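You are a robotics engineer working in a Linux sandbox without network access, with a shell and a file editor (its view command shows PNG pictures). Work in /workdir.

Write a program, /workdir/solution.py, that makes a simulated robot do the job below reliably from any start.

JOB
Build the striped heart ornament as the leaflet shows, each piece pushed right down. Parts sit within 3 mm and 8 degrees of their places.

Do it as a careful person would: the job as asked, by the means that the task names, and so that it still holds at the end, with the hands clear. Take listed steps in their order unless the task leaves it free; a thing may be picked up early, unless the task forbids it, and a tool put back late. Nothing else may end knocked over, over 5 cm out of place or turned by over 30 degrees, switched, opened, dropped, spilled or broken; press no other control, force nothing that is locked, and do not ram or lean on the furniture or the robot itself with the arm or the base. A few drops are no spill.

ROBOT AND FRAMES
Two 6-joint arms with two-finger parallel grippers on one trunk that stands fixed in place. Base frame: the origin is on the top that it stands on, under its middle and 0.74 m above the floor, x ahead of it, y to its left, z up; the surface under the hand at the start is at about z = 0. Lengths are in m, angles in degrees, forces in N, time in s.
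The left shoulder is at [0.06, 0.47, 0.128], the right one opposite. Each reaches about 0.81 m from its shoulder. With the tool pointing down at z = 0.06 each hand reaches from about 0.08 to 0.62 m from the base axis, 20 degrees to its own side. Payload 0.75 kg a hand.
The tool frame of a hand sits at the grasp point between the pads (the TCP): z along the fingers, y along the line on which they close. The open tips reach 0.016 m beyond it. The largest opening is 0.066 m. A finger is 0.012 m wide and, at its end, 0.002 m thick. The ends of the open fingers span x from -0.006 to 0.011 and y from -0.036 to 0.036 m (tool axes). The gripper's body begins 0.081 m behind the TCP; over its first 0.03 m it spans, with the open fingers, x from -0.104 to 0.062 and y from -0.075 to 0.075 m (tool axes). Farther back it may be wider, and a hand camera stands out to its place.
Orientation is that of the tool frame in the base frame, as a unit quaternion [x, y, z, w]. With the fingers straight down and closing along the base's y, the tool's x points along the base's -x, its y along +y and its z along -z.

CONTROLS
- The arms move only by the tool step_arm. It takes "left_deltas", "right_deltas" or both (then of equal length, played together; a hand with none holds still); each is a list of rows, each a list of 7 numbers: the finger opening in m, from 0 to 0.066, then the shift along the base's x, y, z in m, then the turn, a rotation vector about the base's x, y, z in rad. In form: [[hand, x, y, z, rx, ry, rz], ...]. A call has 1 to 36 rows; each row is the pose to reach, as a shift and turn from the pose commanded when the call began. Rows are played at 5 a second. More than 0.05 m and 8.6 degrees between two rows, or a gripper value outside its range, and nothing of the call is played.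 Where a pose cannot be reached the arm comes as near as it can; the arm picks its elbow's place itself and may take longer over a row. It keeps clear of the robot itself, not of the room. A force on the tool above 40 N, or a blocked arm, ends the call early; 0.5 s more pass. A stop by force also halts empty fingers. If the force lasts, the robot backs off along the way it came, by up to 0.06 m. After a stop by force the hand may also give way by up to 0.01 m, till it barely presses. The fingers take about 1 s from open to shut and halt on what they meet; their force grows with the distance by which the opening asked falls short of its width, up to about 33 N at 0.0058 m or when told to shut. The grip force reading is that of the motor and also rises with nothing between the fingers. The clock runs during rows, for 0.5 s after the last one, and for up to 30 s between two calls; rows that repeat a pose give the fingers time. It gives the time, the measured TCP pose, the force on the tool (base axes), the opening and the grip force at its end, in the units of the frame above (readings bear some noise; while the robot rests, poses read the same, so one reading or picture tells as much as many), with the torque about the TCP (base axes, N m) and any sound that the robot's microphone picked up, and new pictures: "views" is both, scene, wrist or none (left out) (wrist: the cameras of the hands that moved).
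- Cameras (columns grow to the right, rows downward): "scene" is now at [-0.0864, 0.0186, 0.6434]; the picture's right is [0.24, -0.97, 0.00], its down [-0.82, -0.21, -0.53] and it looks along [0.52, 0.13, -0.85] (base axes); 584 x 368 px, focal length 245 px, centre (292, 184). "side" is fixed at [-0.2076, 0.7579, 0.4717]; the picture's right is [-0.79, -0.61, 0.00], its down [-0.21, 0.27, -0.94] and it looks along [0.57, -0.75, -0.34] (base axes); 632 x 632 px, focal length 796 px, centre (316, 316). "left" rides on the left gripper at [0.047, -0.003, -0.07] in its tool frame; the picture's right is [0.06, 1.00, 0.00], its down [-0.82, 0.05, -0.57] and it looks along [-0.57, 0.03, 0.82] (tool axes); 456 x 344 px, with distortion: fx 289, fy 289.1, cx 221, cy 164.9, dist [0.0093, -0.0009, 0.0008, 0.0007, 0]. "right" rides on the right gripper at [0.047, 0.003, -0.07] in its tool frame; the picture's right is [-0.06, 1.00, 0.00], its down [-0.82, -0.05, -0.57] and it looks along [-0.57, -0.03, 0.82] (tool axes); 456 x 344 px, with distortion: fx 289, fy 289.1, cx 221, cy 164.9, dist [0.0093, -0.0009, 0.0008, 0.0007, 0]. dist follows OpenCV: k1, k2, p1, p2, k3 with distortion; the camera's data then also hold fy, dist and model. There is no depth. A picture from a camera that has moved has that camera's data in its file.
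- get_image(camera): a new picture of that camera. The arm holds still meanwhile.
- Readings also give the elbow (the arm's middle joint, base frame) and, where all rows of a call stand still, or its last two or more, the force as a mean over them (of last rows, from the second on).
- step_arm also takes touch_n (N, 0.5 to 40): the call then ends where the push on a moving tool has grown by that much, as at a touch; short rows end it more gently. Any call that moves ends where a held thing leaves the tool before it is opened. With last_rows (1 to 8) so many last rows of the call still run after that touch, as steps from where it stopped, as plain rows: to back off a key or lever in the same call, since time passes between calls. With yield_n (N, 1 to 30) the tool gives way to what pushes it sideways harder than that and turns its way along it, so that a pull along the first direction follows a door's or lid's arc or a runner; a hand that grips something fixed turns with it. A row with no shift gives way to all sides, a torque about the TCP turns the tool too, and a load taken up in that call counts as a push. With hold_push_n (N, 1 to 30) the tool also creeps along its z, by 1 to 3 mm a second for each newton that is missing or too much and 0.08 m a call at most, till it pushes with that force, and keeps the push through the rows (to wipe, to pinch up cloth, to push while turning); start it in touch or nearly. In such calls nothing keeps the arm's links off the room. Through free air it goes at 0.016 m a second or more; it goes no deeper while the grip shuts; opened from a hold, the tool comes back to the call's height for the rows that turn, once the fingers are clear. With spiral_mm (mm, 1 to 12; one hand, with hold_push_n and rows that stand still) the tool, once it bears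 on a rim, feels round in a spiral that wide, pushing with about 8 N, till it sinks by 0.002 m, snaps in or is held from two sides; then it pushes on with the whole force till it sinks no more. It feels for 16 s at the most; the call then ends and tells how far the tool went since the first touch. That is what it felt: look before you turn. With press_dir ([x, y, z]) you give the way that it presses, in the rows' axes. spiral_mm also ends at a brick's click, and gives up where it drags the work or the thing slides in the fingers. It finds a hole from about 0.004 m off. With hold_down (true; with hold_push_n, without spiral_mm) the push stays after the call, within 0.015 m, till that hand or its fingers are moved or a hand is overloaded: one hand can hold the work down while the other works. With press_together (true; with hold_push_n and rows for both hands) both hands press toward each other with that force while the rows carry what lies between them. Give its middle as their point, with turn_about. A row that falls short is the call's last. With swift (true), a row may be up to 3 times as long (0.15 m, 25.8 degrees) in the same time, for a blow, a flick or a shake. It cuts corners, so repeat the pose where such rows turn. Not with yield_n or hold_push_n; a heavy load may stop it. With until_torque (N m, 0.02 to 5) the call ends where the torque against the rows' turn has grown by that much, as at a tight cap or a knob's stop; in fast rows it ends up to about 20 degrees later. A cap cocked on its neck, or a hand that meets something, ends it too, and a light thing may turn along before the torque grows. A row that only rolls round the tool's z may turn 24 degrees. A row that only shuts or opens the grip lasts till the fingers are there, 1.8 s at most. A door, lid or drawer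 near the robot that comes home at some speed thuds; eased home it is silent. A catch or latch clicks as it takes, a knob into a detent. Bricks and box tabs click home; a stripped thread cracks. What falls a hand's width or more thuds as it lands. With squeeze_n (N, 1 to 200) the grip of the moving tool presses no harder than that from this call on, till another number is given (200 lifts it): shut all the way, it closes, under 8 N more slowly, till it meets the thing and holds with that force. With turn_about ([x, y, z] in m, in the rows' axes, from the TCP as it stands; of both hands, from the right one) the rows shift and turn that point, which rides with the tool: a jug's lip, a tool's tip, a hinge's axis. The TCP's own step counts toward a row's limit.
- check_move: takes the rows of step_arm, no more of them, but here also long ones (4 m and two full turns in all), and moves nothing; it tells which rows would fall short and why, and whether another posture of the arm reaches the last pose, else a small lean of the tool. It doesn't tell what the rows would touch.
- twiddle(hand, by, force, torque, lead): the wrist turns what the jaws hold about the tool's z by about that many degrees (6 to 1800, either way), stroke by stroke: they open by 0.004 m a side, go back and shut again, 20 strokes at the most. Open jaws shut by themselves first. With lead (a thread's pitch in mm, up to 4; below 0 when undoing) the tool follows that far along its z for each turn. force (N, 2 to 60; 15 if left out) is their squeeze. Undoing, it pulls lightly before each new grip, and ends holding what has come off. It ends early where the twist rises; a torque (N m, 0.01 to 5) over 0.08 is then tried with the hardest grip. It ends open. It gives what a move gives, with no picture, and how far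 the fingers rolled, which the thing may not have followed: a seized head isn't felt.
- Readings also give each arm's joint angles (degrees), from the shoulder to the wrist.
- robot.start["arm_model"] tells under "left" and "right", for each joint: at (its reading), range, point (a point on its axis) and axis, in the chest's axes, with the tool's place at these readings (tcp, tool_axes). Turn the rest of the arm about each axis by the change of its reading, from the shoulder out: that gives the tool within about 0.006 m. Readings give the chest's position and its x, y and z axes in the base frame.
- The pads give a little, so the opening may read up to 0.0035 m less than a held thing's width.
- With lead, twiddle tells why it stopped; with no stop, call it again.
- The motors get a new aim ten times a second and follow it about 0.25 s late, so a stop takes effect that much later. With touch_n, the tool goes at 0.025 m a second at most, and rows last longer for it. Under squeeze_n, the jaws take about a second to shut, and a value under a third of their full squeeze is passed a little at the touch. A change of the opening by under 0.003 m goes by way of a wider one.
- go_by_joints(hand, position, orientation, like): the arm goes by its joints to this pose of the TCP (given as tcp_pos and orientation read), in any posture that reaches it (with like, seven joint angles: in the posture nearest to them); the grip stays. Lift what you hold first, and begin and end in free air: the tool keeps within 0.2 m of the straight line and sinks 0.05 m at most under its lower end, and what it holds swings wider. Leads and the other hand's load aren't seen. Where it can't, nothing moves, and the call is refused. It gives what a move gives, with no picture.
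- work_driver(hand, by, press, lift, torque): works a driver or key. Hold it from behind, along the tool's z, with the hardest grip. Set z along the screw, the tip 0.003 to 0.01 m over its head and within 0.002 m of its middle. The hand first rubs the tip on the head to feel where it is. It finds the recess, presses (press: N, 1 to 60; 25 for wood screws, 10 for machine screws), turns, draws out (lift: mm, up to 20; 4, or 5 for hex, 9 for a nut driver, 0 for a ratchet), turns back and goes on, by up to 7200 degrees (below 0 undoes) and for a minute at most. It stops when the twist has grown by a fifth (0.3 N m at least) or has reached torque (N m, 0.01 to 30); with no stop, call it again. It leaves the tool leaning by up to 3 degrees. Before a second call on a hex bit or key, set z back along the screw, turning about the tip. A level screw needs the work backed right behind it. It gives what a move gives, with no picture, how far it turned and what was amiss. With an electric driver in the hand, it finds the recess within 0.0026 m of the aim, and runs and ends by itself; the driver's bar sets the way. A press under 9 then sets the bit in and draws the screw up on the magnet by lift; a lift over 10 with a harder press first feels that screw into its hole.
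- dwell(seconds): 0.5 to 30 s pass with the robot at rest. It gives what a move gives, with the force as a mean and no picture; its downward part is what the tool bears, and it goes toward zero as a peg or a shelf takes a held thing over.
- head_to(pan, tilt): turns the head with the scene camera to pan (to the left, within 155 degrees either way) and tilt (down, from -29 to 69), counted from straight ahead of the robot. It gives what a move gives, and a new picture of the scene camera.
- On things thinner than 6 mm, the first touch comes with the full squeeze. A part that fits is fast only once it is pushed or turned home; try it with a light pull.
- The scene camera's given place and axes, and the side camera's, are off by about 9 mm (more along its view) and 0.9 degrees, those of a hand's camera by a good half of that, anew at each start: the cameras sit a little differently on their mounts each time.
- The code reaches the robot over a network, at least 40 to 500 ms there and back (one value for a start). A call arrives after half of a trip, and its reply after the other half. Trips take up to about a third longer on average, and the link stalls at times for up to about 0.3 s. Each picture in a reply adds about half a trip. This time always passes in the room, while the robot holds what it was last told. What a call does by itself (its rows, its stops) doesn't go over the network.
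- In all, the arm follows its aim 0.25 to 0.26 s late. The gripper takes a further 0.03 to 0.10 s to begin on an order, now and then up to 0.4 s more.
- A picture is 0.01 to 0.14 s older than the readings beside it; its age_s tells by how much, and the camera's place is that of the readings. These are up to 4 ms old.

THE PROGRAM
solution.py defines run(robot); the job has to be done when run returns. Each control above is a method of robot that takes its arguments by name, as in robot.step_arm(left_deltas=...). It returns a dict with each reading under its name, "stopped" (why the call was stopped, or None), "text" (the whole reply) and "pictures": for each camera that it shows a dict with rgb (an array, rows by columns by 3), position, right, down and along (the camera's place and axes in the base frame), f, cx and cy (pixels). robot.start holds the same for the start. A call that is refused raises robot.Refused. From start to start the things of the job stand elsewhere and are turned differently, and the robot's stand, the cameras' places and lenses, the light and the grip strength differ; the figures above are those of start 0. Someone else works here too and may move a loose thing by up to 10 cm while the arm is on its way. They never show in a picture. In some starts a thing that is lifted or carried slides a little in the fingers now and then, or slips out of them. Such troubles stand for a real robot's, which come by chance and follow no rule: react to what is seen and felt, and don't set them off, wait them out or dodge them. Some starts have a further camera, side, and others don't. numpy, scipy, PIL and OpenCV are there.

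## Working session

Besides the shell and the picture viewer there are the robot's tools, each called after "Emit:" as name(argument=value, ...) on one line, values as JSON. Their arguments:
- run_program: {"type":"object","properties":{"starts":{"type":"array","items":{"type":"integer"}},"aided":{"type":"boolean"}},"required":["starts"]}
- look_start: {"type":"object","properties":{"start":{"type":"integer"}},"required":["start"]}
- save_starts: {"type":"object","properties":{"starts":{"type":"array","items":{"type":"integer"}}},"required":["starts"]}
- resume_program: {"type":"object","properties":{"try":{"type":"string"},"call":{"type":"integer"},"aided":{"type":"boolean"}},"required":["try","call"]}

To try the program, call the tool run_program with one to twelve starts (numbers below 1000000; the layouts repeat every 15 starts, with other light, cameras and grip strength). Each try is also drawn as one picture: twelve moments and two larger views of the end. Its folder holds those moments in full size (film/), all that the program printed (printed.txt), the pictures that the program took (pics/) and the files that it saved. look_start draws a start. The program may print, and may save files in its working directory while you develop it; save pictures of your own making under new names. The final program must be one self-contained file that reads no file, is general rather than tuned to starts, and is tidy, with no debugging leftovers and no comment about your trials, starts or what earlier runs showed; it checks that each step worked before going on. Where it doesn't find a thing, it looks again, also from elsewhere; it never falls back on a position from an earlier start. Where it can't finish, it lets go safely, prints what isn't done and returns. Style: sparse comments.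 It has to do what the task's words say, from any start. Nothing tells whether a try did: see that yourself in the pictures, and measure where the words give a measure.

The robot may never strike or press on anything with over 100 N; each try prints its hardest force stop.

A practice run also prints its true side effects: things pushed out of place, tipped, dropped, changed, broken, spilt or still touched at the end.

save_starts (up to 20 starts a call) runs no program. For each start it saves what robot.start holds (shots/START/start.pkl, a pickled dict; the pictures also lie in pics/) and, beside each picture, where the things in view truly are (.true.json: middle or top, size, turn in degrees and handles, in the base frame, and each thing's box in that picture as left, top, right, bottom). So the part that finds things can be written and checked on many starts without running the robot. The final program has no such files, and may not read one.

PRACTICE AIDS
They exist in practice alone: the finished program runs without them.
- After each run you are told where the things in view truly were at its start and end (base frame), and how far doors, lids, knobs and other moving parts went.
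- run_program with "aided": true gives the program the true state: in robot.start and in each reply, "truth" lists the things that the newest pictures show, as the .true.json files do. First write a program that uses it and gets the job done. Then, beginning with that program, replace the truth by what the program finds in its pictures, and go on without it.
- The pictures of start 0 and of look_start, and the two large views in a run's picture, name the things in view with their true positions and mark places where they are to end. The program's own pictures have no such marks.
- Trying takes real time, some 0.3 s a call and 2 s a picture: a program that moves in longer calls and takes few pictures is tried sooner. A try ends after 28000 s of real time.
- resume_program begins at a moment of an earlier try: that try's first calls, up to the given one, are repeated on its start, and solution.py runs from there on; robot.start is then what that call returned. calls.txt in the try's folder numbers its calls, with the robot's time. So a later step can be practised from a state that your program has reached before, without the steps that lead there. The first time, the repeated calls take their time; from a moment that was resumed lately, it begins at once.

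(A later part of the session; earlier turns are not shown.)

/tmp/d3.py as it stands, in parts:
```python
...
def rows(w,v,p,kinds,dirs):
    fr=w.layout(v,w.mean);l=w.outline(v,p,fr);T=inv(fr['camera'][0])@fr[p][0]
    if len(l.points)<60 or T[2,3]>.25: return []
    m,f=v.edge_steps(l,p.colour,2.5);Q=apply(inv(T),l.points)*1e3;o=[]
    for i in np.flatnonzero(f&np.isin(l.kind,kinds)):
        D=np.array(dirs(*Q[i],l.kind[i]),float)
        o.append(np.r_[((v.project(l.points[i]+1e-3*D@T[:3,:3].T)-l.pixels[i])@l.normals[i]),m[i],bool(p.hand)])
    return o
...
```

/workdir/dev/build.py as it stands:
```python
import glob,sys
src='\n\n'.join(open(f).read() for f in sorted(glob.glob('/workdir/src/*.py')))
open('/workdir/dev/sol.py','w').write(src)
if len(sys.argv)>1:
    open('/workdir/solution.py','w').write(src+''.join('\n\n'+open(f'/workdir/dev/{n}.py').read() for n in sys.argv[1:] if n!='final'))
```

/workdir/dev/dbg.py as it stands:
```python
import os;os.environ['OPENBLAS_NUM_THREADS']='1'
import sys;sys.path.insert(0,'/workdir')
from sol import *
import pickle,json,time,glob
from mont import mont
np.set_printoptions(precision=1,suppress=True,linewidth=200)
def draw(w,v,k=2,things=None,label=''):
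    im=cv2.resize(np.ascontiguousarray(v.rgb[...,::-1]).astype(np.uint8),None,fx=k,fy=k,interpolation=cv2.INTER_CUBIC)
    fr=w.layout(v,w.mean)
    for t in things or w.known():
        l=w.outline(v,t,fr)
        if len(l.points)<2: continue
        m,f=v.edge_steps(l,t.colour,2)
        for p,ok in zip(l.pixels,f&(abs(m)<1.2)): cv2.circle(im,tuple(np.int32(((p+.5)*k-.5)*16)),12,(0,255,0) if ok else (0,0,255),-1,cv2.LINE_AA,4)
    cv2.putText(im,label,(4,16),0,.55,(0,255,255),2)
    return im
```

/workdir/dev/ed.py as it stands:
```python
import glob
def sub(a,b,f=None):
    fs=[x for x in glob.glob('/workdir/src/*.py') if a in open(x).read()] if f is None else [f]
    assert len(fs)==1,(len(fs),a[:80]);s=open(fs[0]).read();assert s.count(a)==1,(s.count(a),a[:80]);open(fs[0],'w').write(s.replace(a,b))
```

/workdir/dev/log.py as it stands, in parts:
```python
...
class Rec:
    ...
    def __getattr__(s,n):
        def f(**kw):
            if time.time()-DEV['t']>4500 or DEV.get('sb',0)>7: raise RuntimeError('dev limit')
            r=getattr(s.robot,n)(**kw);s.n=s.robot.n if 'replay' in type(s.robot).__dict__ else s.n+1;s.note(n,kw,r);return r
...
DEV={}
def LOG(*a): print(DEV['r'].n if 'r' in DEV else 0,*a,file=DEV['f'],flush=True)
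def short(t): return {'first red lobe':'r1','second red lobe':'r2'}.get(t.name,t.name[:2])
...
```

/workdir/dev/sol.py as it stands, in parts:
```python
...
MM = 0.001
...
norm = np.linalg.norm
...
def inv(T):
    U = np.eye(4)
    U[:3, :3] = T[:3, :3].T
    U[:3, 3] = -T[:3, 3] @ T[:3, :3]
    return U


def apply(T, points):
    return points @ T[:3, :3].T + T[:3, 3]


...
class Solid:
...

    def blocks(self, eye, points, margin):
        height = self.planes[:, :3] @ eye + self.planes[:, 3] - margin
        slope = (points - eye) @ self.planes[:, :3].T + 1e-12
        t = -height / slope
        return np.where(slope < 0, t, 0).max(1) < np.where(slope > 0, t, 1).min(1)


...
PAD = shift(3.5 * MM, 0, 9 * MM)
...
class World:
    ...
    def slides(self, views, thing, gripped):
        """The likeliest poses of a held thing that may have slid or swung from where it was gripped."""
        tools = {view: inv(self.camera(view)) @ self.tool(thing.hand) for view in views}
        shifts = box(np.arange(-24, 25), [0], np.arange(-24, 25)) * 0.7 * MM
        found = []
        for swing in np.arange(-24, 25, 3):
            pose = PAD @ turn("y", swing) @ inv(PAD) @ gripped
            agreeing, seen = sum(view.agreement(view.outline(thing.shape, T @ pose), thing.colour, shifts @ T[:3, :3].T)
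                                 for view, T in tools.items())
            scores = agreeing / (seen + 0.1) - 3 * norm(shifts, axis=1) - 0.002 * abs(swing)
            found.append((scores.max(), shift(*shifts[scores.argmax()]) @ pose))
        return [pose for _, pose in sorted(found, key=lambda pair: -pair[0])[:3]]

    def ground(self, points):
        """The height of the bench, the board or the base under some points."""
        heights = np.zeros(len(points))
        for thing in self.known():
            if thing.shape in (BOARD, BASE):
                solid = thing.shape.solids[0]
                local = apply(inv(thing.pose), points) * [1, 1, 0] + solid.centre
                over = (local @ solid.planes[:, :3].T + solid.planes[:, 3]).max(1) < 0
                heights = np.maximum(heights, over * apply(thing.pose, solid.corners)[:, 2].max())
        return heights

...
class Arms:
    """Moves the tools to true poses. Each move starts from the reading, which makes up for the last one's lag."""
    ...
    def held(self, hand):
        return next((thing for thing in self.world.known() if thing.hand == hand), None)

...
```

```bash
cd /workdir/dev; cat > e.py <<'E'
from ed import *
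sub("""            scores = agreeing / (seen + 0.1) - 3 * norm(shifts, axis=1) - 0.002 * abs(swing)
""","""            pads = apply(inv(pose), PAD[:3, 3] - shifts)
            pinched = np.any([solid.apart(pads) < 5 * MM for solid in thing.shape.solids], 0)
            scores = pinched + agreeing / (seen + 0.1) - 3 * norm(shifts, axis=1) - 0.002 * abs(swing)
""")
sub("""    def blocks(self, eye, points, margin):""","""    def apart(self, points):
        return (points @ self.planes[:, :3].T + self.planes[:, 3]).max(1)

    def blocks(self, eye, points, margin):""")
sub("""                local = apply(inv(thing.pose), points) * [1, 1, 0] + solid.centre
                over = (local @ solid.planes[:, :3].T + solid.planes[:, 3]).max(1) < 0
""","""                over = solid.apart(apply(inv(thing.pose), points) * [1, 1, 0] + solid.centre) < 0
""")
E
python3 e.py; python3 build.py log; cd /tmp/a; python3 /workdir/dev/replay.py 017_start71 40 | tail -1; awk '$1>=32' log.txt | grep "see\|choose" | cut -c1-130; cat /tmp/trand_d.txt
```

```text
replay ended at 41
32   see l do70:89/87 | do[-51.5 146.8 198. ] lean[-2.1  0. ] yaw0.1 T[-53 145 197] t3 y1
32    choose do -> 70:90/89 do[-51.3 146.9 198. ] lean[-2.2  0. ] yaw-0.2
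35   see ls do86:67/43 | do[-34.8  38.6 159.3] lean[-0.7 -1.6] yaw0.1 T[-33  37 158] t3 y-89
35    choose do -> 83:82/70 do[-32.6  37.5 159.8] lean[-3.  -0.4] yaw0.4 T[-33  37 158] t3 y-89
37   see l do64:89/81 | do[-37.5  33.8 148. ] lean[12.7 -1.6] yaw-0.9 T[-38  34 147] t13 y-90
39   see l do64:80/65 | do[ -0.4  -0.6 158.9] lean[12.8  0.4] yaw-0.3 T[ -1  -1 158] t13 y-90
39    choose do -> 68:94/91 do[  0.3  -1.  158.2] lean[13.4  0.1] yaw-0.2
40   see l do68:94/91 | do[  1.2  -2.4 144. ] lean[13.8 -0.5] yaw-0.4 T[  0  -2 144] t13 y-90
60 _do:NOPICK _sp:NOPICK ^pu:r10>meet4>50/20 ^bl:l-0>meet2>30/12 _wh:r40>meet1>30/0 te:l20>l30 pi:r30 fi:l30 se:l40g7 14
61 _do:l50 sp:l50 ^pu:r10>meet4>50/20 _bl:l10>meet2>30/12 ^wh:r30>meet2>30/12 te:l30 pi:r30 fi:l-15>l30 se:l30 15
62 _do:l60c8 sp:r-0>l50 _pu:r30>meet4>50/20 _bl:l10>meet2>30/12 _wh:r-0>meet2>30/12 te:l30 ^pi:r-0>meet2>30/12 fi:l30 _se:r40g4>meet4>30/22 34
```

```bash
cd /workdir/dev; cat > drop.py <<'E'
def _inject():
    send=Arms.send;st={}
    def send2(s,hand,poses,views='wrist'):
        b=DEV['b'];t=s.held(hand)
        if 'plan' not in st:
            rng=np.random.default_rng(int(abs(b.robot.start['left_tcp_pos'][0]*1e4)+abs(b.robot.start['right_tcp_pos'][1]*1e7)+abs(b.robot.start['left_force'][0]*10)))
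            st['rng']=rng;st['plan']={b.pieces[k]:rng.integers(1,3) for k in rng.choice(9,2,replace=False)};LOG('DROPS',{short(k):v for k,v in st['plan'].items()})
        if t in st['plan'] and len(poses)>4:
            st['plan'][t]-=1
            if st['plan'][t]<0:
                del st['plan'][t];k=st['rng'].integers(1,max(2,min(len(poses),30)-8));real=DEV['r'].robot
                class P:
                    def __getattr__(q,n): return getattr(real,n)
                    def step_arm(q,**kw):
                        DEV['r'].robot=real;rows=[list(r) for r in kw[hand+'_deltas']]
                        while len(rows)<k+8: rows.append(list(rows[-1]))
                        for r in rows[k:k+3]: r[0]=t.width+.012
                        kw[hand+'_deltas']=rows;LOG('DROP',short(t),k,len(rows));return real.step_arm(**kw)
                DEV['r'].robot=P()
        return send(s,hand,poses,views)
    Arms.send=send2
_inject()
E
sed -i "s/DEV.get('sb',0)>7/DEV.get('sb',0)>9/" log.py
python3 build.py log drop; sleep 400; cat /tmp/trand_d.txt
```

```text
60 _do:NOPICK _sp:NOPICK ^pu:r10>meet4>50/20 ^bl:l-0>meet2>30/12 _wh:r40>meet1>30/0 te:l20>l30 pi:r30 fi:l30 se:l40g7 14
61 _do:l50 sp:l50 ^pu:r10>meet4>50/20 _bl:l10>meet2>30/12 ^wh:r30>meet2>30/12 te:l30 pi:r30 fi:l-15>l30 se:l30 15
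62 _do:l60c8 sp:r-0>l50 _pu:r30>meet4>50/20 _bl:l10>meet2>30/12 _wh:r-0>meet2>30/12 te:l30 ^pi:r-0>meet2>30/12 fi:l30 _se:r40g4>meet4>30/22 34
63 _do:NOPICK _sp:r56 ^pu:r10>meet4>50/20 bl:l20 ^wh:r20>meet2>30/12 _te:l10>meet2>30/12 pi:r30 ^fi:l10>meet2>30/12 se:r-0>r40 30
64 _do:l50c8 sp:r50 ^pu:NOPICK _bl:l-0>meet2>40/12 wh:r30 te:l30 ^pi:r10>meet2>30/12 _fi:l-30>meet4>40/22 _se:r40>meet4>40/22 16
65 _do:l60 sp:l50 _pu:r30>meet4>50/20 _bl:l20>meet2>30/12 ^wh:r10>meet2>30/12 te:l30 _pi:r10>meet6>40/12 _fi:NOPICK ^se:l20>meet2>30/12 16
66 _do:l72c8 _sp:l70g6>meet6>56/-4 ^pu:NOPICK _bl:l10>meet2>30/12 wh:r30>r30 ^te:l20>meet2>30/12 _pi:l10>meet7>40/12 fi:l30 ^se:r10>meet2>30/12 25
67 _do:l72c8 sp:r50 ^pu:r10>meet4>50/20 ^bl:l-0>meet2>30/12 wh:r40 _te:l-0>meet2>40/12 _pi:r-30>meet7>20/45>r30 _fi:r-15>meet5>50/22 _se:l-45>meet4>40/22 33
68 _do:l72c8 _sp:l90g4>meet25>25/-4>r50 pu:l-15>l40 ^bl:l-0>meet2>30/12 ^wh:r-0>meet2>30/12 te:l30 pi:r30 _fi:l40g7>meet3>30/22 se:l20 27
69 _do:l50 sp:l-0>l50 _pu:r-30>meet8>40/20 ^bl:NOPICK ^wh:r-0>meet2>30/12 te:l40 ^pi:r40>meet2>30/12 fi:l20 ^se:r30>meet2>30/12 28
70 _do:r50g7c7 sp:r50 ^pu:r10>meet4>50/20 _bl:l-30g5>meet7>20/31>l30 _wh:r-0>meet2>30/12 ^te:l-15>meet2>50/12 pi:r20 _fi:r10g3>meet5>50/22 ^se:l10>meet2>30/12 76
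71 _do:l50c8 _sp:NOPICK _pu:r30>meet5>50/20 _bl:l10>meet2>30/12 _wh:r10>meet2>30/12 _te:l30>meet2>30/12 _pi:NOPICK _fi:NOPICK _se:l-30>meet4>40/22 19
72 _do:l50c7 _sp:r56 pu:l-15>l40 bl:l30 wh:r30 te:l30 _pi:r30>meet7>20/45>r30 ^fi:r10>meet2>30/12 se:r40 31
73 [EARLY fi 3] _do:NOPICK sp:l25>r50 pu:r40 bl:l30 ^wh:r-15>meet2>50/12 te:l30 pi:r30 _fi:l-45>meet3>40/22 _se:l-45>meet4>40/22 25
74 _do:l72 _sp:NOPICK ^pu:r10>meet5>50/20 bl:l30 ^wh:r30>meet2>30/12 te:l30 _pi:r-45>meet7>20/45>r30 fi:l30 _se:r-45>meet4>40/22 12
75 _do:l50c8 sp:r50 pu:r-15>r40 ^bl:l20>meet2>30/12 ^wh:r10>meet2>30/12 _te:l40>meet1>30/0 _pi:r10>meet6>40/12 ^fi:l20>meet2>30/12 _se:l-45>meet4>40/22 27
76 [EARLY se 9] _do:l60g5c8 _sp:r70>meet6>52/-4 ^pu:r10>meet4>50/20 ^bl:l-0>meet2>30/12 wh:r-30>r30 ^te:l-0>meet2>30/12 pi:r30 _fi:l-45>meet4>40/22 _se:l-45>meet4>40/22 21
77 _do:l50 sp:l50 ^pu:r10>meet3>50/20 ^bl:l-0>meet2>30/12 _wh:r-0>meet2>30/12 ^te:l20>meet2>30/0 ^pi:r-0>meet1>30/0 _fi:l40>meet4>30/22 _se:r40>meet4>50/22 26
```

Emit:
run_program(starts=[74,84,77,80,81,82,86,79], aided=true)

```text
start 74: the program ran to its end; ended at 1072 s after 433 calls; force stops 0; side effects: none; picture: runs/023_start74/film.png
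truly, at the start (base frame, m): square dowel middle [0.255, 0.18, 0.09], turned -90.0 degrees; wooden spool middle [0.316, -0.274, 0.026], turned -113.0 degrees; purple heart slat middle [0.248, -0.226, 0.021], turned -116.0 degrees; blue heart slat middle [0.411, 0.269, 0.021], turned -74.0 degrees; white heart slat middle [0.461, -0.177, 0.021], turned -96.0 degrees; teal heart slat middle [0.208, 0.325, 0.021], turned 59.0 degrees; pink heart slat middle [0.28, -0.104, 0.027], turned -9.0 degrees; red heart lobe middle [0.207, 0.147, 0.029], turned -179.0 degrees; red heart lobe middle [0.451, 0.057, 0.029], turned -101.0 degrees; cast oval base middle [0.31, 0.035, 0.025], turned -90.0 degrees; heart project board middle [0.35, 0.035, 0.015], turned -90.0 degrees; striped ornament leaflet middle [0.596, 0.035, 0.133], turned -90.0 degrees; tea towel middle [0.357, -0.45, 0.021], its own corners [[0.47, -0.361, 0.014], [0.467, -0.447, 0.01], [0.261, -0.543, 0.001], [0.388, -0.409, 0.046]], 21% lying open
truly, at the end (base frame, m): square dowel middle [0.31, 0.035, 0.1], turned -90.0 degrees; wooden spool middle [0.31, 0.034, 0.058], turned 22.0 degrees; purple heart slat middle [0.311, 0.035, 0.086], turned -90.0 degrees; blue heart slat middle [0.31, 0.035, 0.109], turned 90.0 degrees; white heart slat middle [0.31, 0.035, 0.132], turned -90.0 degrees; teal heart slat middle [0.311, 0.035, 0.155], turned -90.0 degrees; pink heart slat middle [0.31, 0.034, 0.184], turned 90.0 degrees; red heart lobe middle [0.31, 0.076, 0.21], turned 90.0 degrees; red heart lobe middle [0.31, -0.008, 0.21], turned -90.0 degrees; tea towel middle [0.357, -0.45, 0.021], its own corners [[0.47, -0.361, 0.014], [0.467, -0.447, 0.01], [0.261, -0.543, 0.001], [0.388, -0.409, 0.046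]], 21% lying open; blue sock middle [0.349, 0.495, 0.004], its own corners (two of the hem, then the upper outer ends) [[0.208, 0.532, 0.005], [0.341, 0.429, 0.005], [0.501, 0.502, 0.006], [0.474, 0.552, 0.007]], the middle of its top edge [0.321, 0.5, 0.001], 100% lying open; blue sock middle [0.349, 0.59, 0.004], its own corners (two of the hem, then the upper outer ends) [[0.208, 0.627, 0.005], [0.341, 0.524, 0.005], [0.501, 0.597, 0.006], [0.474, 0.647, 0.007]], the middle of its top edge [0.321, 0.595, 0.001], 100% lying open; art brush middle [0.633, 0.584, 0.126], turned -152.0 degrees; art brush middle [0.632, 0.602, 0.126], turned 160.0 degrees; art brush middle [0.643, 0.576, 0.125], turned -155.0 degrees; tall glass middle [0.652, 0.594, 0.075], turned 110.0 degrees

start 84: the program ran to its end; ended at 1588 s after 557 calls; force stops 0; side effects: none; picture: runs/023_start84/film.png
truly, at the start (base frame, m): square dowel middle [0.255, 0.18, 0.09], turned -90.0 degrees; wooden spool middle [0.452, 0.039, 0.026], turned -32.0 degrees; purple heart slat middle [0.443, -0.071, 0.021], turned 166.0 degrees; blue heart slat middle [0.344, 0.323, 0.021], turned 82.0 degrees; white heart slat middle [0.482, -0.254, 0.021], turned 8.0 degrees; teal heart slat middle [0.448, 0.172, 0.021], turned 110.0 degrees; pink heart slat middle [0.35, -0.166, 0.027], turned -77.0 degrees; red heart lobe middle [0.243, 0.312, 0.029], turned -17.0 degrees; red heart lobe middle [0.237, -0.214, 0.029], turned 97.0 degrees; cast oval base middle [0.31, 0.035, 0.025], turned -90.0 degrees; heart project board middle [0.35, 0.035, 0.015], turned -90.0 degrees; striped ornament leaflet middle [0.596, 0.035, 0.133], turned -90.0 degrees; tea towel middle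 [0.357, -0.45, 0.021], its own corners [[0.47, -0.361, 0.014], [0.467, -0.447, 0.01], [0.261, -0.543, 0.001], [0.388, -0.409, 0.046]], 21% lying open
truly, at the end (base frame, m): square dowel middle [0.31, 0.035, 0.1], turned 90.0 degrees; wooden spool middle [0.31, 0.034, 0.058], turned -156.0 degrees; purple heart slat middle [0.31, 0.035, 0.086], turned -90.0 degrees; blue heart slat middle [0.31, 0.035, 0.109], turned -90.0 degrees; white heart slat middle [0.31, 0.035, 0.132], turned 90.0 degrees; teal heart slat middle [0.31, 0.035, 0.155], turned 90.0 degrees; pink heart slat middle [0.31, 0.034, 0.184], turned -90.0 degrees; red heart lobe middle [0.31, -0.008, 0.21], turned 90.0 degrees; red heart lobe middle [0.31, 0.077, 0.21], turned -91.0 degrees; tea towel middle [0.357, -0.45, 0.021], its own corners [[0.47, -0.361, 0.014], [0.467, -0.447, 0.01], [0.261, -0.543, 0.001], [0.388, -0.409, 0.046]], 21% lying open; blue sock middle [0.349, 0.495, 0.004], its own corners (two of the hem, then the upper outer ends) [[0.208, 0.532, 0.005], [0.341, 0.429, 0.005], [0.501, 0.502, 0.006], [0.474, 0.552, 0.007]], the middle of its top edge [0.321, 0.5, 0.001], 100% lying open; blue sock middle [0.349, 0.59, 0.004], its own corners (two of the hem, then the upper outer ends) [[0.208, 0.627, 0.005], [0.341, 0.524, 0.005], [0.501, 0.597, 0.006], [0.474, 0.647, 0.007]], the middle of its top edge [0.321, 0.595, 0.001], 100% lying open; art brush middle [0.633, 0.584, 0.126], turned -152.0 degrees; art brush middle [0.632, 0.602, 0.126], turned 160.0 degrees; art brush middle [0.643, 0.576, 0.125], turned -155.0 degrees; art brush middle [0.639, 0.611, 0.126], turned 128.0 degrees

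start 77: the program ran to its end; ended at 1023 s after 397 calls; force stops 0; side effects: none; picture: runs/023_start77/film.png
truly, at the start (base frame, m): square dowel middle [0.255, 0.18, 0.09], turned -90.0 degrees; wooden spool middle [0.317, -0.082, 0.026], turned 166.0 degrees; purple heart slat middle [0.237, -0.103, 0.021], turned -83.0 degrees; blue heart slat middle [0.287, 0.277, 0.021], turned -92.0 degrees; white heart slat middle [0.432, -0.137, 0.021], turned 92.0 degrees; teal heart slat middle [0.44, 0.255, 0.021], turned -88.0 degrees; pink heart slat middle [0.37, -0.205, 0.027], turned -93.0 degrees; red heart lobe middle [0.085, 0.189, 0.02], turned 38.0 degrees; red heart lobe middle [0.206, -0.255, 0.029], turned -61.0 degrees; cast oval base middle [0.31, 0.035, 0.025], turned -90.0 degrees; heart project board middle [0.35, 0.035, 0.015], turned -90.0 degrees; tea towel middle [0.357, -0.45, 0.021], its own corners [[0.471, -0.361, 0.014], [0.468, -0.447, 0.01], [0.261, -0.543, 0.001], [0.388, -0.409, 0.046]], 21% lying open; striped ornament leaflet middle [0.596, 0.035, 0.133], turned -90.0 degrees
truly, at the end (base frame, m): square dowel middle [0.31, 0.035, 0.1], turned 90.0 degrees; wooden spool middle [0.31, 0.035, 0.058], turned 69.0 degrees; purple heart slat middle [0.31, 0.035, 0.086], turned -90.0 degrees; blue heart slat middle [0.31, 0.035, 0.109], turned 90.0 degrees; white heart slat middle [0.31, 0.035, 0.132], turned 90.0 degrees; teal heart slat middle [0.31, 0.035, 0.155], turned 90.0 degrees; pink heart slat middle [0.31, 0.034, 0.184], turned 90.0 degrees; red heart lobe middle [0.309, 0.077, 0.21], turned -90.0 degrees; red heart lobe middle [0.31, -0.008, 0.21], turned 91.0 degrees; blue sock middle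 [0.349, 0.495, 0.004], its own corners (two of the hem, then the upper outer ends) [[0.208, 0.533, 0.005], [0.341, 0.43, 0.005], [0.501, 0.502, 0.006], [0.474, 0.552, 0.007]], the middle of its top edge [0.32, 0.5, 0.001], 100% lying open; tea towel middle [0.357, -0.45, 0.021], its own corners [[0.471, -0.361, 0.014], [0.468, -0.447, 0.01], [0.261, -0.543, 0.001], [0.388, -0.409, 0.046]], 21% lying open; blue sock middle [0.349, 0.59, 0.004], its own corners (two of the hem, then the upper outer ends) [[0.208, 0.628, 0.005], [0.341, 0.525, 0.005], [0.501, 0.597, 0.006], [0.474, 0.647, 0.007]], the middle of its top edge [0.32, 0.595, 0.001], 100% lying open; art brush middle [0.632, 0.584, 0.126], turned -152.0 degrees; art brush middle [0.632, 0.602, 0.126], turned 160.0 degrees; art brush middle [0.643, 0.577, 0.125], turned -155.0 degrees; tall glass middle [0.652, 0.594, 0.075], turned 110.0 degrees

start 80: the program ran to its end; ended at 1036 s after 413 calls; force stops 0; side effects: none; picture: runs/023_start80/film.png
truly, at the start (base frame, m): square dowel middle [0.255, 0.18, 0.09], turned -90.0 degrees; wooden spool middle [0.458, -0.078, 0.026], turned 114.0 degrees; purple heart slat middle [0.367, -0.281, 0.021], turned 84.0 degrees; blue heart slat middle [0.351, 0.369, 0.021], turned -34.0 degrees; white heart slat middle [0.377, -0.192, 0.021], turned 0.0 degrees; teal heart slat middle [0.396, 0.263, 0.021], turned 173.0 degrees; pink heart slat middle [0.228, -0.243, 0.027], turned 92.0 degrees; red heart lobe middle [0.215, 0.247, 0.029], turned -37.0 degrees; red heart lobe middle [0.181, 0.126, 0.026], turned 153.0 degrees; cast oval base middle [0.31, 0.035, 0.025], turned -90.0 degrees; heart project board middle [0.35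, 0.035, 0.015], turned -90.0 degrees; striped ornament leaflet middle [0.596, 0.035, 0.133], turned -90.0 degrees; tea towel middle [0.357, -0.45, 0.021], its own corners [[0.471, -0.361, 0.014], [0.468, -0.447, 0.01], [0.261, -0.543, 0.001], [0.388, -0.409, 0.046]], 21% lying open
truly, at the end (base frame, m): square dowel middle [0.31, 0.035, 0.1], turned 0.0 degrees; wooden spool middle [0.31, 0.035, 0.058], turned 118.0 degrees; purple heart slat middle [0.31, 0.036, 0.086], turned -90.0 degrees; blue heart slat middle [0.31, 0.036, 0.109], turned 90.0 degrees; white heart slat middle [0.31, 0.036, 0.132], turned 90.0 degrees; teal heart slat middle [0.31, 0.036, 0.155], turned 90.0 degrees; pink heart slat middle [0.31, 0.035, 0.184], turned -90.0 degrees; red heart lobe middle [0.31, 0.077, 0.21], turned 90.0 degrees; red heart lobe middle [0.31, -0.008, 0.21], turned 89.0 degrees; tea towel middle [0.357, -0.45, 0.021], its own corners [[0.471, -0.361, 0.014], [0.468, -0.447, 0.01], [0.261, -0.543, 0.001], [0.388, -0.409, 0.046]], 21% lying open; blue sock middle [0.349, 0.495, 0.004], its own corners (two of the hem, then the upper outer ends) [[0.208, 0.533, 0.005], [0.341, 0.43, 0.005], [0.501, 0.502, 0.006], [0.474, 0.552, 0.007]], the middle of its top edge [0.32, 0.5, 0.001], 100% lying open; blue sock middle [0.349, 0.59, 0.004], its own corners (two of the hem, then the upper outer ends) [[0.208, 0.628, 0.005], [0.341, 0.525, 0.005], [0.501, 0.597, 0.006], [0.474, 0.647, 0.007]], the middle of its top edge [0.32, 0.595, 0.001], 100% lying open; art brush middle [0.632, 0.584, 0.126], turned -152.0 degrees; art brush middle [0.632, 0.602, 0.126], turned 160.0 degrees; art brush middle [0.643, 0.577, 0.125], turned -155.0 degrees; art brush middle [0.639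, 0.611, 0.126], turned 128.0 degrees

start 81: the program ran to its end; ended at 412 s after 132 calls; force stops 0; side effects: none; picture: runs/023_start81/film.png
truly, at the start (base frame, m): square dowel middle [0.255, 0.18, 0.09], turned -90.0 degrees; wooden spool middle [0.337, 0.171, 0.026], turned -90.0 degrees; purple heart slat middle [0.256, -0.227, 0.021], turned -7.0 degrees; blue heart slat middle [0.394, 0.244, 0.021], turned 77.0 degrees; white heart slat middle [0.36, -0.086, 0.021], turned -178.0 degrees; teal heart slat middle [0.454, 0.165, 0.021], turned 81.0 degrees; pink heart slat middle [0.157, -0.147, 0.023], turned 8.0 degrees; red heart lobe middle [0.197, 0.32, 0.029], turned -166.0 degrees; red heart lobe middle [0.45, -0.159, 0.029], turned 127.0 degrees; cast oval base middle [0.31, 0.035, 0.025], turned -90.0 degrees; heart project board middle [0.35, 0.035, 0.015], turned -90.0 degrees; striped ornament leaflet middle [0.596, 0.035, 0.133], turned -90.0 degrees; tea towel middle [0.357, -0.45, 0.021], its own corners [[0.471, -0.361, 0.014], [0.468, -0.447, 0.01], [0.261, -0.543, 0.001], [0.388, -0.409, 0.046]], 21% lying open
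truly, at the end (base frame, m): square dowel middle [0.311, 0.034, 0.1], turned 0.0 degrees; wooden spool middle [0.311, 0.034, 0.058], turned -178.0 degrees; purple heart slat middle [0.325, -0.112, 0.021], turned 1.0 degrees; blue heart slat middle [0.362, 0.293, 0.021], turned 77.0 degrees; white heart slat middle [0.36, -0.086, 0.021], turned -178.0 degrees; teal heart slat middle [0.454, 0.165, 0.021], turned 81.0 degrees; pink heart slat middle [0.157, -0.147, 0.023], turned 8.0 degrees; red heart lobe middle [0.197, 0.32, 0.029], turned -166.0 degrees; red heart lobe middle [0.45, -0.159, 0.029], turned 127.0 degrees; cast oval base middle [0.31, 0.035, 0.025], turned -90.0 degrees; heart project board middle [0.35, 0.035, 0.015], turned -90.0 degrees; blue sock middle [0.349, 0.495, 0.004], its own corners (two of the hem, then the upper outer ends) [[0.208, 0.533, 0.005], [0.341, 0.43, 0.005], [0.501, 0.502, 0.006], [0.474, 0.552, 0.007]], the middle of its top edge [0.32, 0.5, 0.001], 100% lying open; blue sock middle [0.349, 0.59, 0.004], its own corners (two of the hem, then the upper outer ends) [[0.208, 0.628, 0.005], [0.341, 0.525, 0.005], [0.501, 0.597, 0.006], [0.474, 0.647, 0.007]], the middle of its top edge [0.32, 0.595, 0.001], 100% lying open; tea towel middle [0.357, -0.45, 0.021], its own corners [[0.471, -0.361, 0.014], [0.468, -0.447, 0.01], [0.261, -0.543, 0.001], [0.388, -0.409, 0.046]], 21% lying open; striped ornament leaflet middle [0.596, 0.035, 0.133], turned -90.0 degrees; art brush middle [0.632, 0.584, 0.126], turned -152.0 degrees
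CRASH

start 82: the program ran to its end; ended at 694 s after 259 calls; force stops 0; side effects: none; picture: runs/023_start82/film.png
truly, at the start (base frame, m): square dowel middle [0.255, 0.18, 0.09], turned -90.0 degrees; wooden spool middle [0.223, -0.06, 0.026], turned 86.0 degrees; purple heart slat middle [0.162, -0.126, 0.012], turned 9.0 degrees; blue heart slat middle [0.374, 0.188, 0.021], turned -28.0 degrees; white heart slat middle [0.403, -0.309, 0.021], turned -26.0 degrees; teal heart slat middle [0.13, 0.205, 0.012], turned -77.0 degrees; pink heart slat middle [0.33, -0.201, 0.027], turned 25.0 degrees; red heart lobe middle [0.433, 0.288, 0.029], turned -61.0 degrees; red heart lobe middle [0.445, -0.035, 0.029], turned 87.0 degrees; cast oval base middle [0.31, 0.035, 0.025], turned -90.0 degrees; heart project board middle [0.35, 0.035, 0.015], turned -90.0 degrees; striped ornament leaflet middle [0.596, 0.035, 0.133], turned -90.0 degrees; tea towel middle [0.357, -0.45, 0.021], its own corners [[0.471, -0.361, 0.014], [0.468, -0.447, 0.01], [0.261, -0.543, 0.001], [0.388, -0.409, 0.046]], 21% lying open
truly, at the end (base frame, m): square dowel middle [0.31, 0.037, 0.1], turned -180.0 degrees; wooden spool middle [0.31, 0.036, 0.058], turned 66.0 degrees; purple heart slat middle [0.311, 0.036, 0.086], turned -90.0 degrees; blue heart slat middle [0.31, 0.037, 0.109], turned -90.0 degrees; white heart slat middle [0.31, 0.037, 0.132], turned 90.0 degrees; teal heart slat middle [0.051, 0.267, 0.012], turned -81.0 degrees; pink heart slat middle [0.33, -0.201, 0.027], turned 25.0 degrees; red heart lobe middle [0.433, 0.288, 0.029], turned -61.0 degrees; red heart lobe middle [0.445, -0.035, 0.029], turned 87.0 degrees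; tea towel middle [0.357, -0.45, 0.021], its own corners [[0.471, -0.361, 0.014], [0.468, -0.447, 0.01], [0.261, -0.543, 0.001], [0.388, -0.409, 0.046]], 21% lying open; blue sock middle [0.349, 0.495, 0.004], its own corners (two of the hem, then the upper outer ends) [[0.208, 0.533, 0.005], [0.341, 0.43, 0.005], [0.501, 0.502, 0.006], [0.474, 0.552, 0.007]], the middle of its top edge [0.32, 0.5, 0.001], 100% lying open; cast oval base middle [0.31, 0.035, 0.025], turned -90.0 degrees; heart project board middle [0.35, 0.035, 0.015], turned -90.0 degrees; blue sock middle [0.349, 0.59, 0.004], its own corners (two of the hem, then the upper outer ends) [[0.208, 0.628, 0.005], [0.341, 0.525, 0.005], [0.501, 0.597, 0.006], [0.474, 0.647, 0.007]], the middle of its top edge [0.32, 0.595, 0.001], 100% lying open
CRASH

start 86: the program ran to its end; ended at 1147 s after 420 calls; force stops 0; side effects: none; picture: runs/023_start86/film.png
truly, at the start (base frame, m): square dowel middle [0.255, 0.18, 0.09], turned -90.0 degrees; wooden spool middle [0.423, 0.122, 0.026], turned 53.0 degrees; purple heart slat middle [0.239, -0.188, 0.021], turned 40.0 degrees; blue heart slat middle [0.438, 0.306, 0.021], turned 89.0 degrees; white heart slat middle [0.464, -0.252, 0.021], turned -98.0 degrees; teal heart slat middle [0.236, 0.349, 0.021], turned 172.0 degrees; pink heart slat middle [0.432, -0.061, 0.027], turned -92.0 degrees; red heart lobe middle [0.236, 0.276, 0.029], turned 152.0 degrees; red heart lobe middle [0.181, 0.13, 0.026], turned 172.0 degrees; cast oval base middle [0.31, 0.035, 0.025], turned -90.0 degrees; heart project board middle [0.35, 0.035, 0.015], turned -90.0 degrees; striped ornament leaflet middle [0.596, 0.035, 0.133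], turned -90.0 degrees; tea towel middle [0.357, -0.45, 0.021], its own corners [[0.47, -0.361, 0.014], [0.467, -0.447, 0.01], [0.261, -0.543, 0.001], [0.388, -0.409, 0.046]], 21% lying open
truly, at the end (base frame, m): square dowel middle [0.31, 0.035, 0.1], turned 90.0 degrees; wooden spool middle [0.31, 0.035, 0.058], turned 114.0 degrees; purple heart slat middle [0.31, 0.035, 0.086], turned -91.0 degrees; blue heart slat middle [0.309, 0.035, 0.109], turned -91.0 degrees; white heart slat middle [0.309, 0.035, 0.132], turned 90.0 degrees; teal heart slat middle [0.309, 0.035, 0.155], turned -91.0 degrees; pink heart slat middle [0.309, 0.035, 0.184], turned -91.0 degrees; red heart lobe middle [0.309, -0.007, 0.21], turned -90.0 degrees; red heart lobe middle [0.309, 0.077, 0.21], turned 89.0 degrees; tea towel middle [0.357, -0.45, 0.021], its own corners [[0.47, -0.361, 0.014], [0.467, -0.447, 0.01], [0.261, -0.543, 0.001], [0.388, -0.409, 0.046]], 21% lying open; blue sock middle [0.349, 0.495, 0.004], its own corners (two of the hem, then the upper outer ends) [[0.208, 0.532, 0.005], [0.341, 0.429, 0.005], [0.501, 0.502, 0.006], [0.474, 0.552, 0.007]], the middle of its top edge [0.321, 0.5, 0.001], 100% lying open; blue sock middle [0.349, 0.59, 0.004], its own corners (two of the hem, then the upper outer ends) [[0.208, 0.627, 0.005], [0.341, 0.524, 0.005], [0.501, 0.597, 0.006], [0.474, 0.647, 0.007]], the middle of its top edge [0.321, 0.595, 0.001], 100% lying open; art brush middle [0.633, 0.584, 0.126], turned -152.0 degrees; art brush middle [0.632, 0.602, 0.126], turned 160.0 degrees; art brush middle [0.643, 0.576, 0.125], turned -155.0 degrees; art brush middle [0.639, 0.611, 0.126], turned 128.0 degrees

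start 79: the program ran to its end; ended at 942 s after 430 calls; force stops 0; side effects: none; picture: runs/023_start79/film.png
truly, at the start (base frame, m): square dowel middle [0.255, 0.18, 0.09], turned -90.0 degrees; wooden spool middle [0.44, 0.06, 0.026], turned 95.0 degrees; purple heart slat middle [0.217, -0.025, 0.021], turned -80.0 degrees; blue heart slat middle [0.333, 0.198, 0.021], turned 7.0 degrees; white heart slat middle [0.417, -0.171, 0.021], turned 40.0 degrees; teal heart slat middle [0.445, 0.31, 0.021], turned -156.0 degrees; pink heart slat middle [0.297, -0.307, 0.027], turned -16.0 degrees; red heart lobe middle [0.326, 0.338, 0.029], turned 84.0 degrees; red heart lobe middle [0.135, -0.133, 0.02], turned 37.0 degrees; cast oval base middle [0.31, 0.035, 0.025], turned -90.0 degrees; heart project board middle [0.35, 0.035, 0.015], turned -90.0 degrees; striped ornament leaflet middle [0.596, 0.035, 0.133], turned -90.0 degrees; tea towel middle [0.357, -0.45, 0.021], its own corners [[0.471, -0.361, 0.014], [0.468, -0.447, 0.01], [0.261, -0.543, 0.001], [0.388, -0.409, 0.046]], 21% lying open
truly, at the end (base frame, m): square dowel middle [0.31, 0.035, 0.1], turned 90.0 degrees; wooden spool middle [0.31, 0.034, 0.058], turned -175.0 degrees; purple heart slat middle [0.31, 0.035, 0.086], turned -90.0 degrees; blue heart slat middle [0.309, 0.035, 0.109], turned 90.0 degrees; white heart slat middle [0.309, 0.035, 0.132], turned -90.0 degrees; teal heart slat middle [0.309, 0.035, 0.155], turned 90.0 degrees; pink heart slat middle [0.31, 0.034, 0.184], turned 90.0 degrees; red heart lobe middle [0.31, -0.008, 0.21], turned -91.0 degrees; red heart lobe middle [0.31, 0.077, 0.21], turned 90.0 degrees; tea towel middle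 [0.357, -0.45, 0.021], its own corners [[0.471, -0.361, 0.014], [0.468, -0.447, 0.01], [0.261, -0.543, 0.001], [0.388, -0.409, 0.046]], 21% lying open; blue sock middle [0.349, 0.495, 0.004], its own corners (two of the hem, then the upper outer ends) [[0.208, 0.533, 0.005], [0.341, 0.43, 0.005], [0.501, 0.502, 0.006], [0.474, 0.552, 0.007]], the middle of its top edge [0.32, 0.5, 0.001], 100% lying open; blue sock middle [0.349, 0.59, 0.004], its own corners (two of the hem, then the upper outer ends) [[0.208, 0.628, 0.005], [0.341, 0.525, 0.005], [0.501, 0.597, 0.006], [0.474, 0.647, 0.007]], the middle of its top edge [0.32, 0.595, 0.001], 100% lying open; art brush middle [0.632, 0.584, 0.126], turned -152.0 degrees; art brush middle [0.632, 0.602, 0.126], turned 160.0 degrees; art brush middle [0.643, 0.577, 0.125], turned -155.0 degrees; tall glass middle [0.652, 0.594, 0.075], turned 110.0 degrees
```

```bash
cd /workdir/runs; for r in $(ls -t | head -8 | sort); do echo "## $r $(grep END $r/log.txt)"; grep "SETBACK\|DROP \|withdraw\|push_down\|  !\|CRASH\|hand_over\|== find\|== tour" $r/log.txt | cut -c1-110 | sed 's/ t=.*//' | paste -sd'|' ; done
```

```text
## 023_start74 433 END t=1961 cpu=175 
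3 == tour|33 DROP do 16 35|34 SETBACK the dowel slipped out of the fingers|38 == find do|91 == find te|143 DROP pu 7 27|144    ! ['heard: thud']|144 SETBACK the purple slat slipped out of the fingers|147 == find pu|407 == push_down r1
## 023_start77 397 END t=1776 cpu=155 
3 == tour|65 DROP sp 10 30|66 SETBACK the spool slipped out of the fingers|70 == find sp|234 DROP te 1 10|235 SETBACK the teal slat slipped out of the fingers|238 == find te|311 SETBACK the first red lobe is not where it was|314 == find r1
## 023_start79 430 END t=1746 cpu=152 
3 == tour|110 DROP pu 1 9|111    ! ['heard: thud']|111 SETBACK the purple slat slipped out of the fingers|114 == find pu|149 == withdraw pu|338 DROP r1 1 9|339 SETBACK the first red lobe slipped out of the fingers|343 == find r1
## 023_start80 413 END t=1835 cpu=162 
3 == tour|64 DROP sp 1 10|65 SETBACK the spool slipped out of the fingers|69 == find sp|270 DROP pi 3 34|271    ! ['heard: thud']|271 SETBACK the pink slat slipped out of the fingers|274 == find pi|391 == push_down r1
## 023_start81 132 END t=793 cpu=113 
3 == tour|97 == find bl|109 DROP pu 4 19|110    ! ['heard: thud']|110 SETBACK the purple slat slipped out of the fingers|113 == find pu|116 SETBACK the purple slat cannot be gripped where it lies|118 SETBACK the purple slat cannot be gripped where it lies|119 SETBACK the purple slat cannot be gripped where it lies|120 SETBACK the purple slat cannot be gripped where it lies|121 == find pu|124 SETBACK the purple slat cannot be gripped where it lies|126 SETBACK the purple slat cannot be gripped where it lies|127 SETBACK the purple slat cannot be gripped where it lies|128 SETBACK the purple slat cannot be gripped where it lies|129 == find pu|132 SETBACK the purple slat cannot be gripped where it lies|132 CRASH Traceback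 (most recent call last):
## 023_start82 259 END t=1164 cpu=158 
3 == tour|30 DROP do 1 10|31 SETBACK the dowel slipped out of the fingers|33    ! ['left hand out of reach, approached as far as the arm can: row 7 (row 7: joint 5 at its end (1 is at |34    ! ['left hand out of reach, approached as far as the arm can: row 1 (row 1: joint 5 at its end (1 is at |35    ! ['left hand out of reach, approached as far as the arm can: row 1 (row 1: joint 5 at its end (1 is at |36    ! ['left hand out of reach, approached as far as the arm can: row 1 (row 1: joint 5 at its end (1 is at |36 SETBACK the left arm finds no clear way|37    ! ['left hand out of reach, approached as far as the arm can: row 1 (row 1: joint 5 at its end (1 is at |38    ! ['left hand out of reach, approached as far as the arm can: row 1 (row 1: joint 5 at its end (1 is at |39    ! ['left hand out of reach, approached as far as the arm can: row 1 (row 1: joint 5 at its end (1 is at |40    ! ['left hand out of reach, approached as far as the arm can: row 1 (row 1: joint 5 at its end (1 is at |40 SETBACK the left arm finds no clear way|41    ! ['left hand out of reach, approached as far as the arm can: row 1 (row 1: joint 5 at its end (1 is at |42    ! ['left hand out of reach, approached as far as the arm can: row 1 (row 1: joint 5 at its end (1 is at |43    ! ['left hand out of reach, approached as far as the arm can: row 1 (row 1: joint 5 at its end (1 is at |44    ! ['left hand out of reach, approached as far as the arm can: row 1 (row 1: joint 5 at its end (1 is at |44 SETBACK the left arm finds no clear way|45    ! ['left hand out of reach, approached as far as the arm can: row 1 (row 1: joint 5 at its end (1 is at |46    ! ['left hand out of reach, approached as far as the arm can: row 1 (row 1: joint 5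 at its end (1 is at |47    ! ['left hand out of reach, approached as far as the arm can: row 1 (row 1: joint 5 at its end (1 is at |48    ! ['left hand out of reach, approached as far as the arm can: row 1 (row 1: joint 5 at its end (1 is at |48 SETBACK the left arm finds no clear way|49    ! ['left hand out of reach, approached as far as the arm can: row 1 (row 1: joint 5 at its end (1 is at |51 == find do|241 SETBACK the teal slat is not where it was|244 == find te|247 SETBACK the left arm finds no clear way|249 == find te|251 SETBACK the left arm finds no clear way|253 == find te|255 SETBACK the left arm finds no clear way|257 == find te|259 SETBACK the left arm finds no clear way|259 CRASH Traceback (most recent call last):
## 023_start84 557 END t=2647 cpu=264 
3 == tour|95    ! ['right hand out of reach, approached as far as the arm can: row 26 (row 26: the arm is stretched; sho|96    ! ['right hand out of reach, approached as far as the arm can: row 1 (row 1: the arm is stretched; short|99    ! ['right hand out of reach, approached as far as the arm can: row 2 (row 2: joint 6 at its end (1 is at|100    ! ['right hand out of reach, approached as far as the arm can: row 2 (row 2: joint 6 at its end (1 is a|101    ! ['right hand out of reach, approached as far as the arm can: row 2 (row 2: joint 6 at its end (1 is a|102    ! ['right hand out of reach, approached as far as the arm can: row 2 (row 2: joint 6 at its end (1 is a|102 == withdraw sp|105    ! ['right hand out of reach, approached as far as the arm can: row 2 (row 2: joint 6 at its end (1 is a|106    ! ['right hand out of reach, approached as far as the arm can: row 2 (row 2: joint 6 at its end (1 is a|107    ! ['right hand out of reach, approached as far as the arm can: row 2 (row 2: joint 6 at its end (1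 is a|108    ! ['right hand out of reach, approached as far as the arm can: row 2 (row 2: joint 6 at its end (1 is a|108 == withdraw sp|111    ! ['right hand out of reach, approached as far as the arm can: row 2 (row 2: joint 6 at its end (1 is a|112    ! ['right hand out of reach, approached as far as the arm can: row 2 (row 2: joint 6 at its end (1 is a|113    ! ['right hand out of reach, approached as far as the arm can: row 2 (row 2: joint 6 at its end (1 is a|114 == withdraw sp|117    ! ['right hand out of reach, approached as far as the arm can: row 1 (row 1: joint 6 at its end (1 is a|118    ! ['right hand out of reach, approached as far as the arm can: row 2 (row 2: joint 6 at its end (1 is a|119    ! ['right hand out of reach, approached as far as the arm can: row 2 (row 2: joint 6 at its end (1 is a|120 == withdraw sp|123    ! ['right hand out of reach, approached as far as the arm can: row 2 (row 2: joint 6 at its end (1 is a|124    ! ['right hand out of reach, approached as far as the arm can: row 2 (row 2: joint 6 at its end (1 is a|125    ! ['right hand out of reach, approached as far as the arm can: row 2 (row 2: joint 6 at its end (1 is a|126 == withdraw sp|129    ! ['right hand out of reach, approached as far as the arm can: row 2 (row 2: joint 6 at its end (1 is a|130    ! ['right hand out of reach, approached as far as the arm can: row 2 (row 2: joint 6 at its end (1 is a|131    ! ['right hand out of reach, approached as far as the arm can: row 2 (row 2: joint 6 at its end (1 is a|132 == withdraw sp|134 SETBACK the spool does not go on|134 == withdraw sp|341 DROP pi 1 10|342 SETBACK the pink slat slipped out of the fingers|345 == find pi|356 == hand_over pi|459 DROP r2 6 30|460    ! ['heard: thud']|460 SETBACK the second red lobe slipped out of the fingers|464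 == find r2|507 == push_down r1|532 == push_down r2
## 023_start86 420 END t=2019 cpu=177 
3 == tour|148 DROP bl 1 9|149 SETBACK the blue slat slipped out of the fingers|152 == find bl|258 SETBACK the pink slat is not where it was|261 == find pi|350 DROP r2 1 9|351 SETBACK the second red lobe slipped out of the fingers|355 == find r2|398 == push_down r1
```

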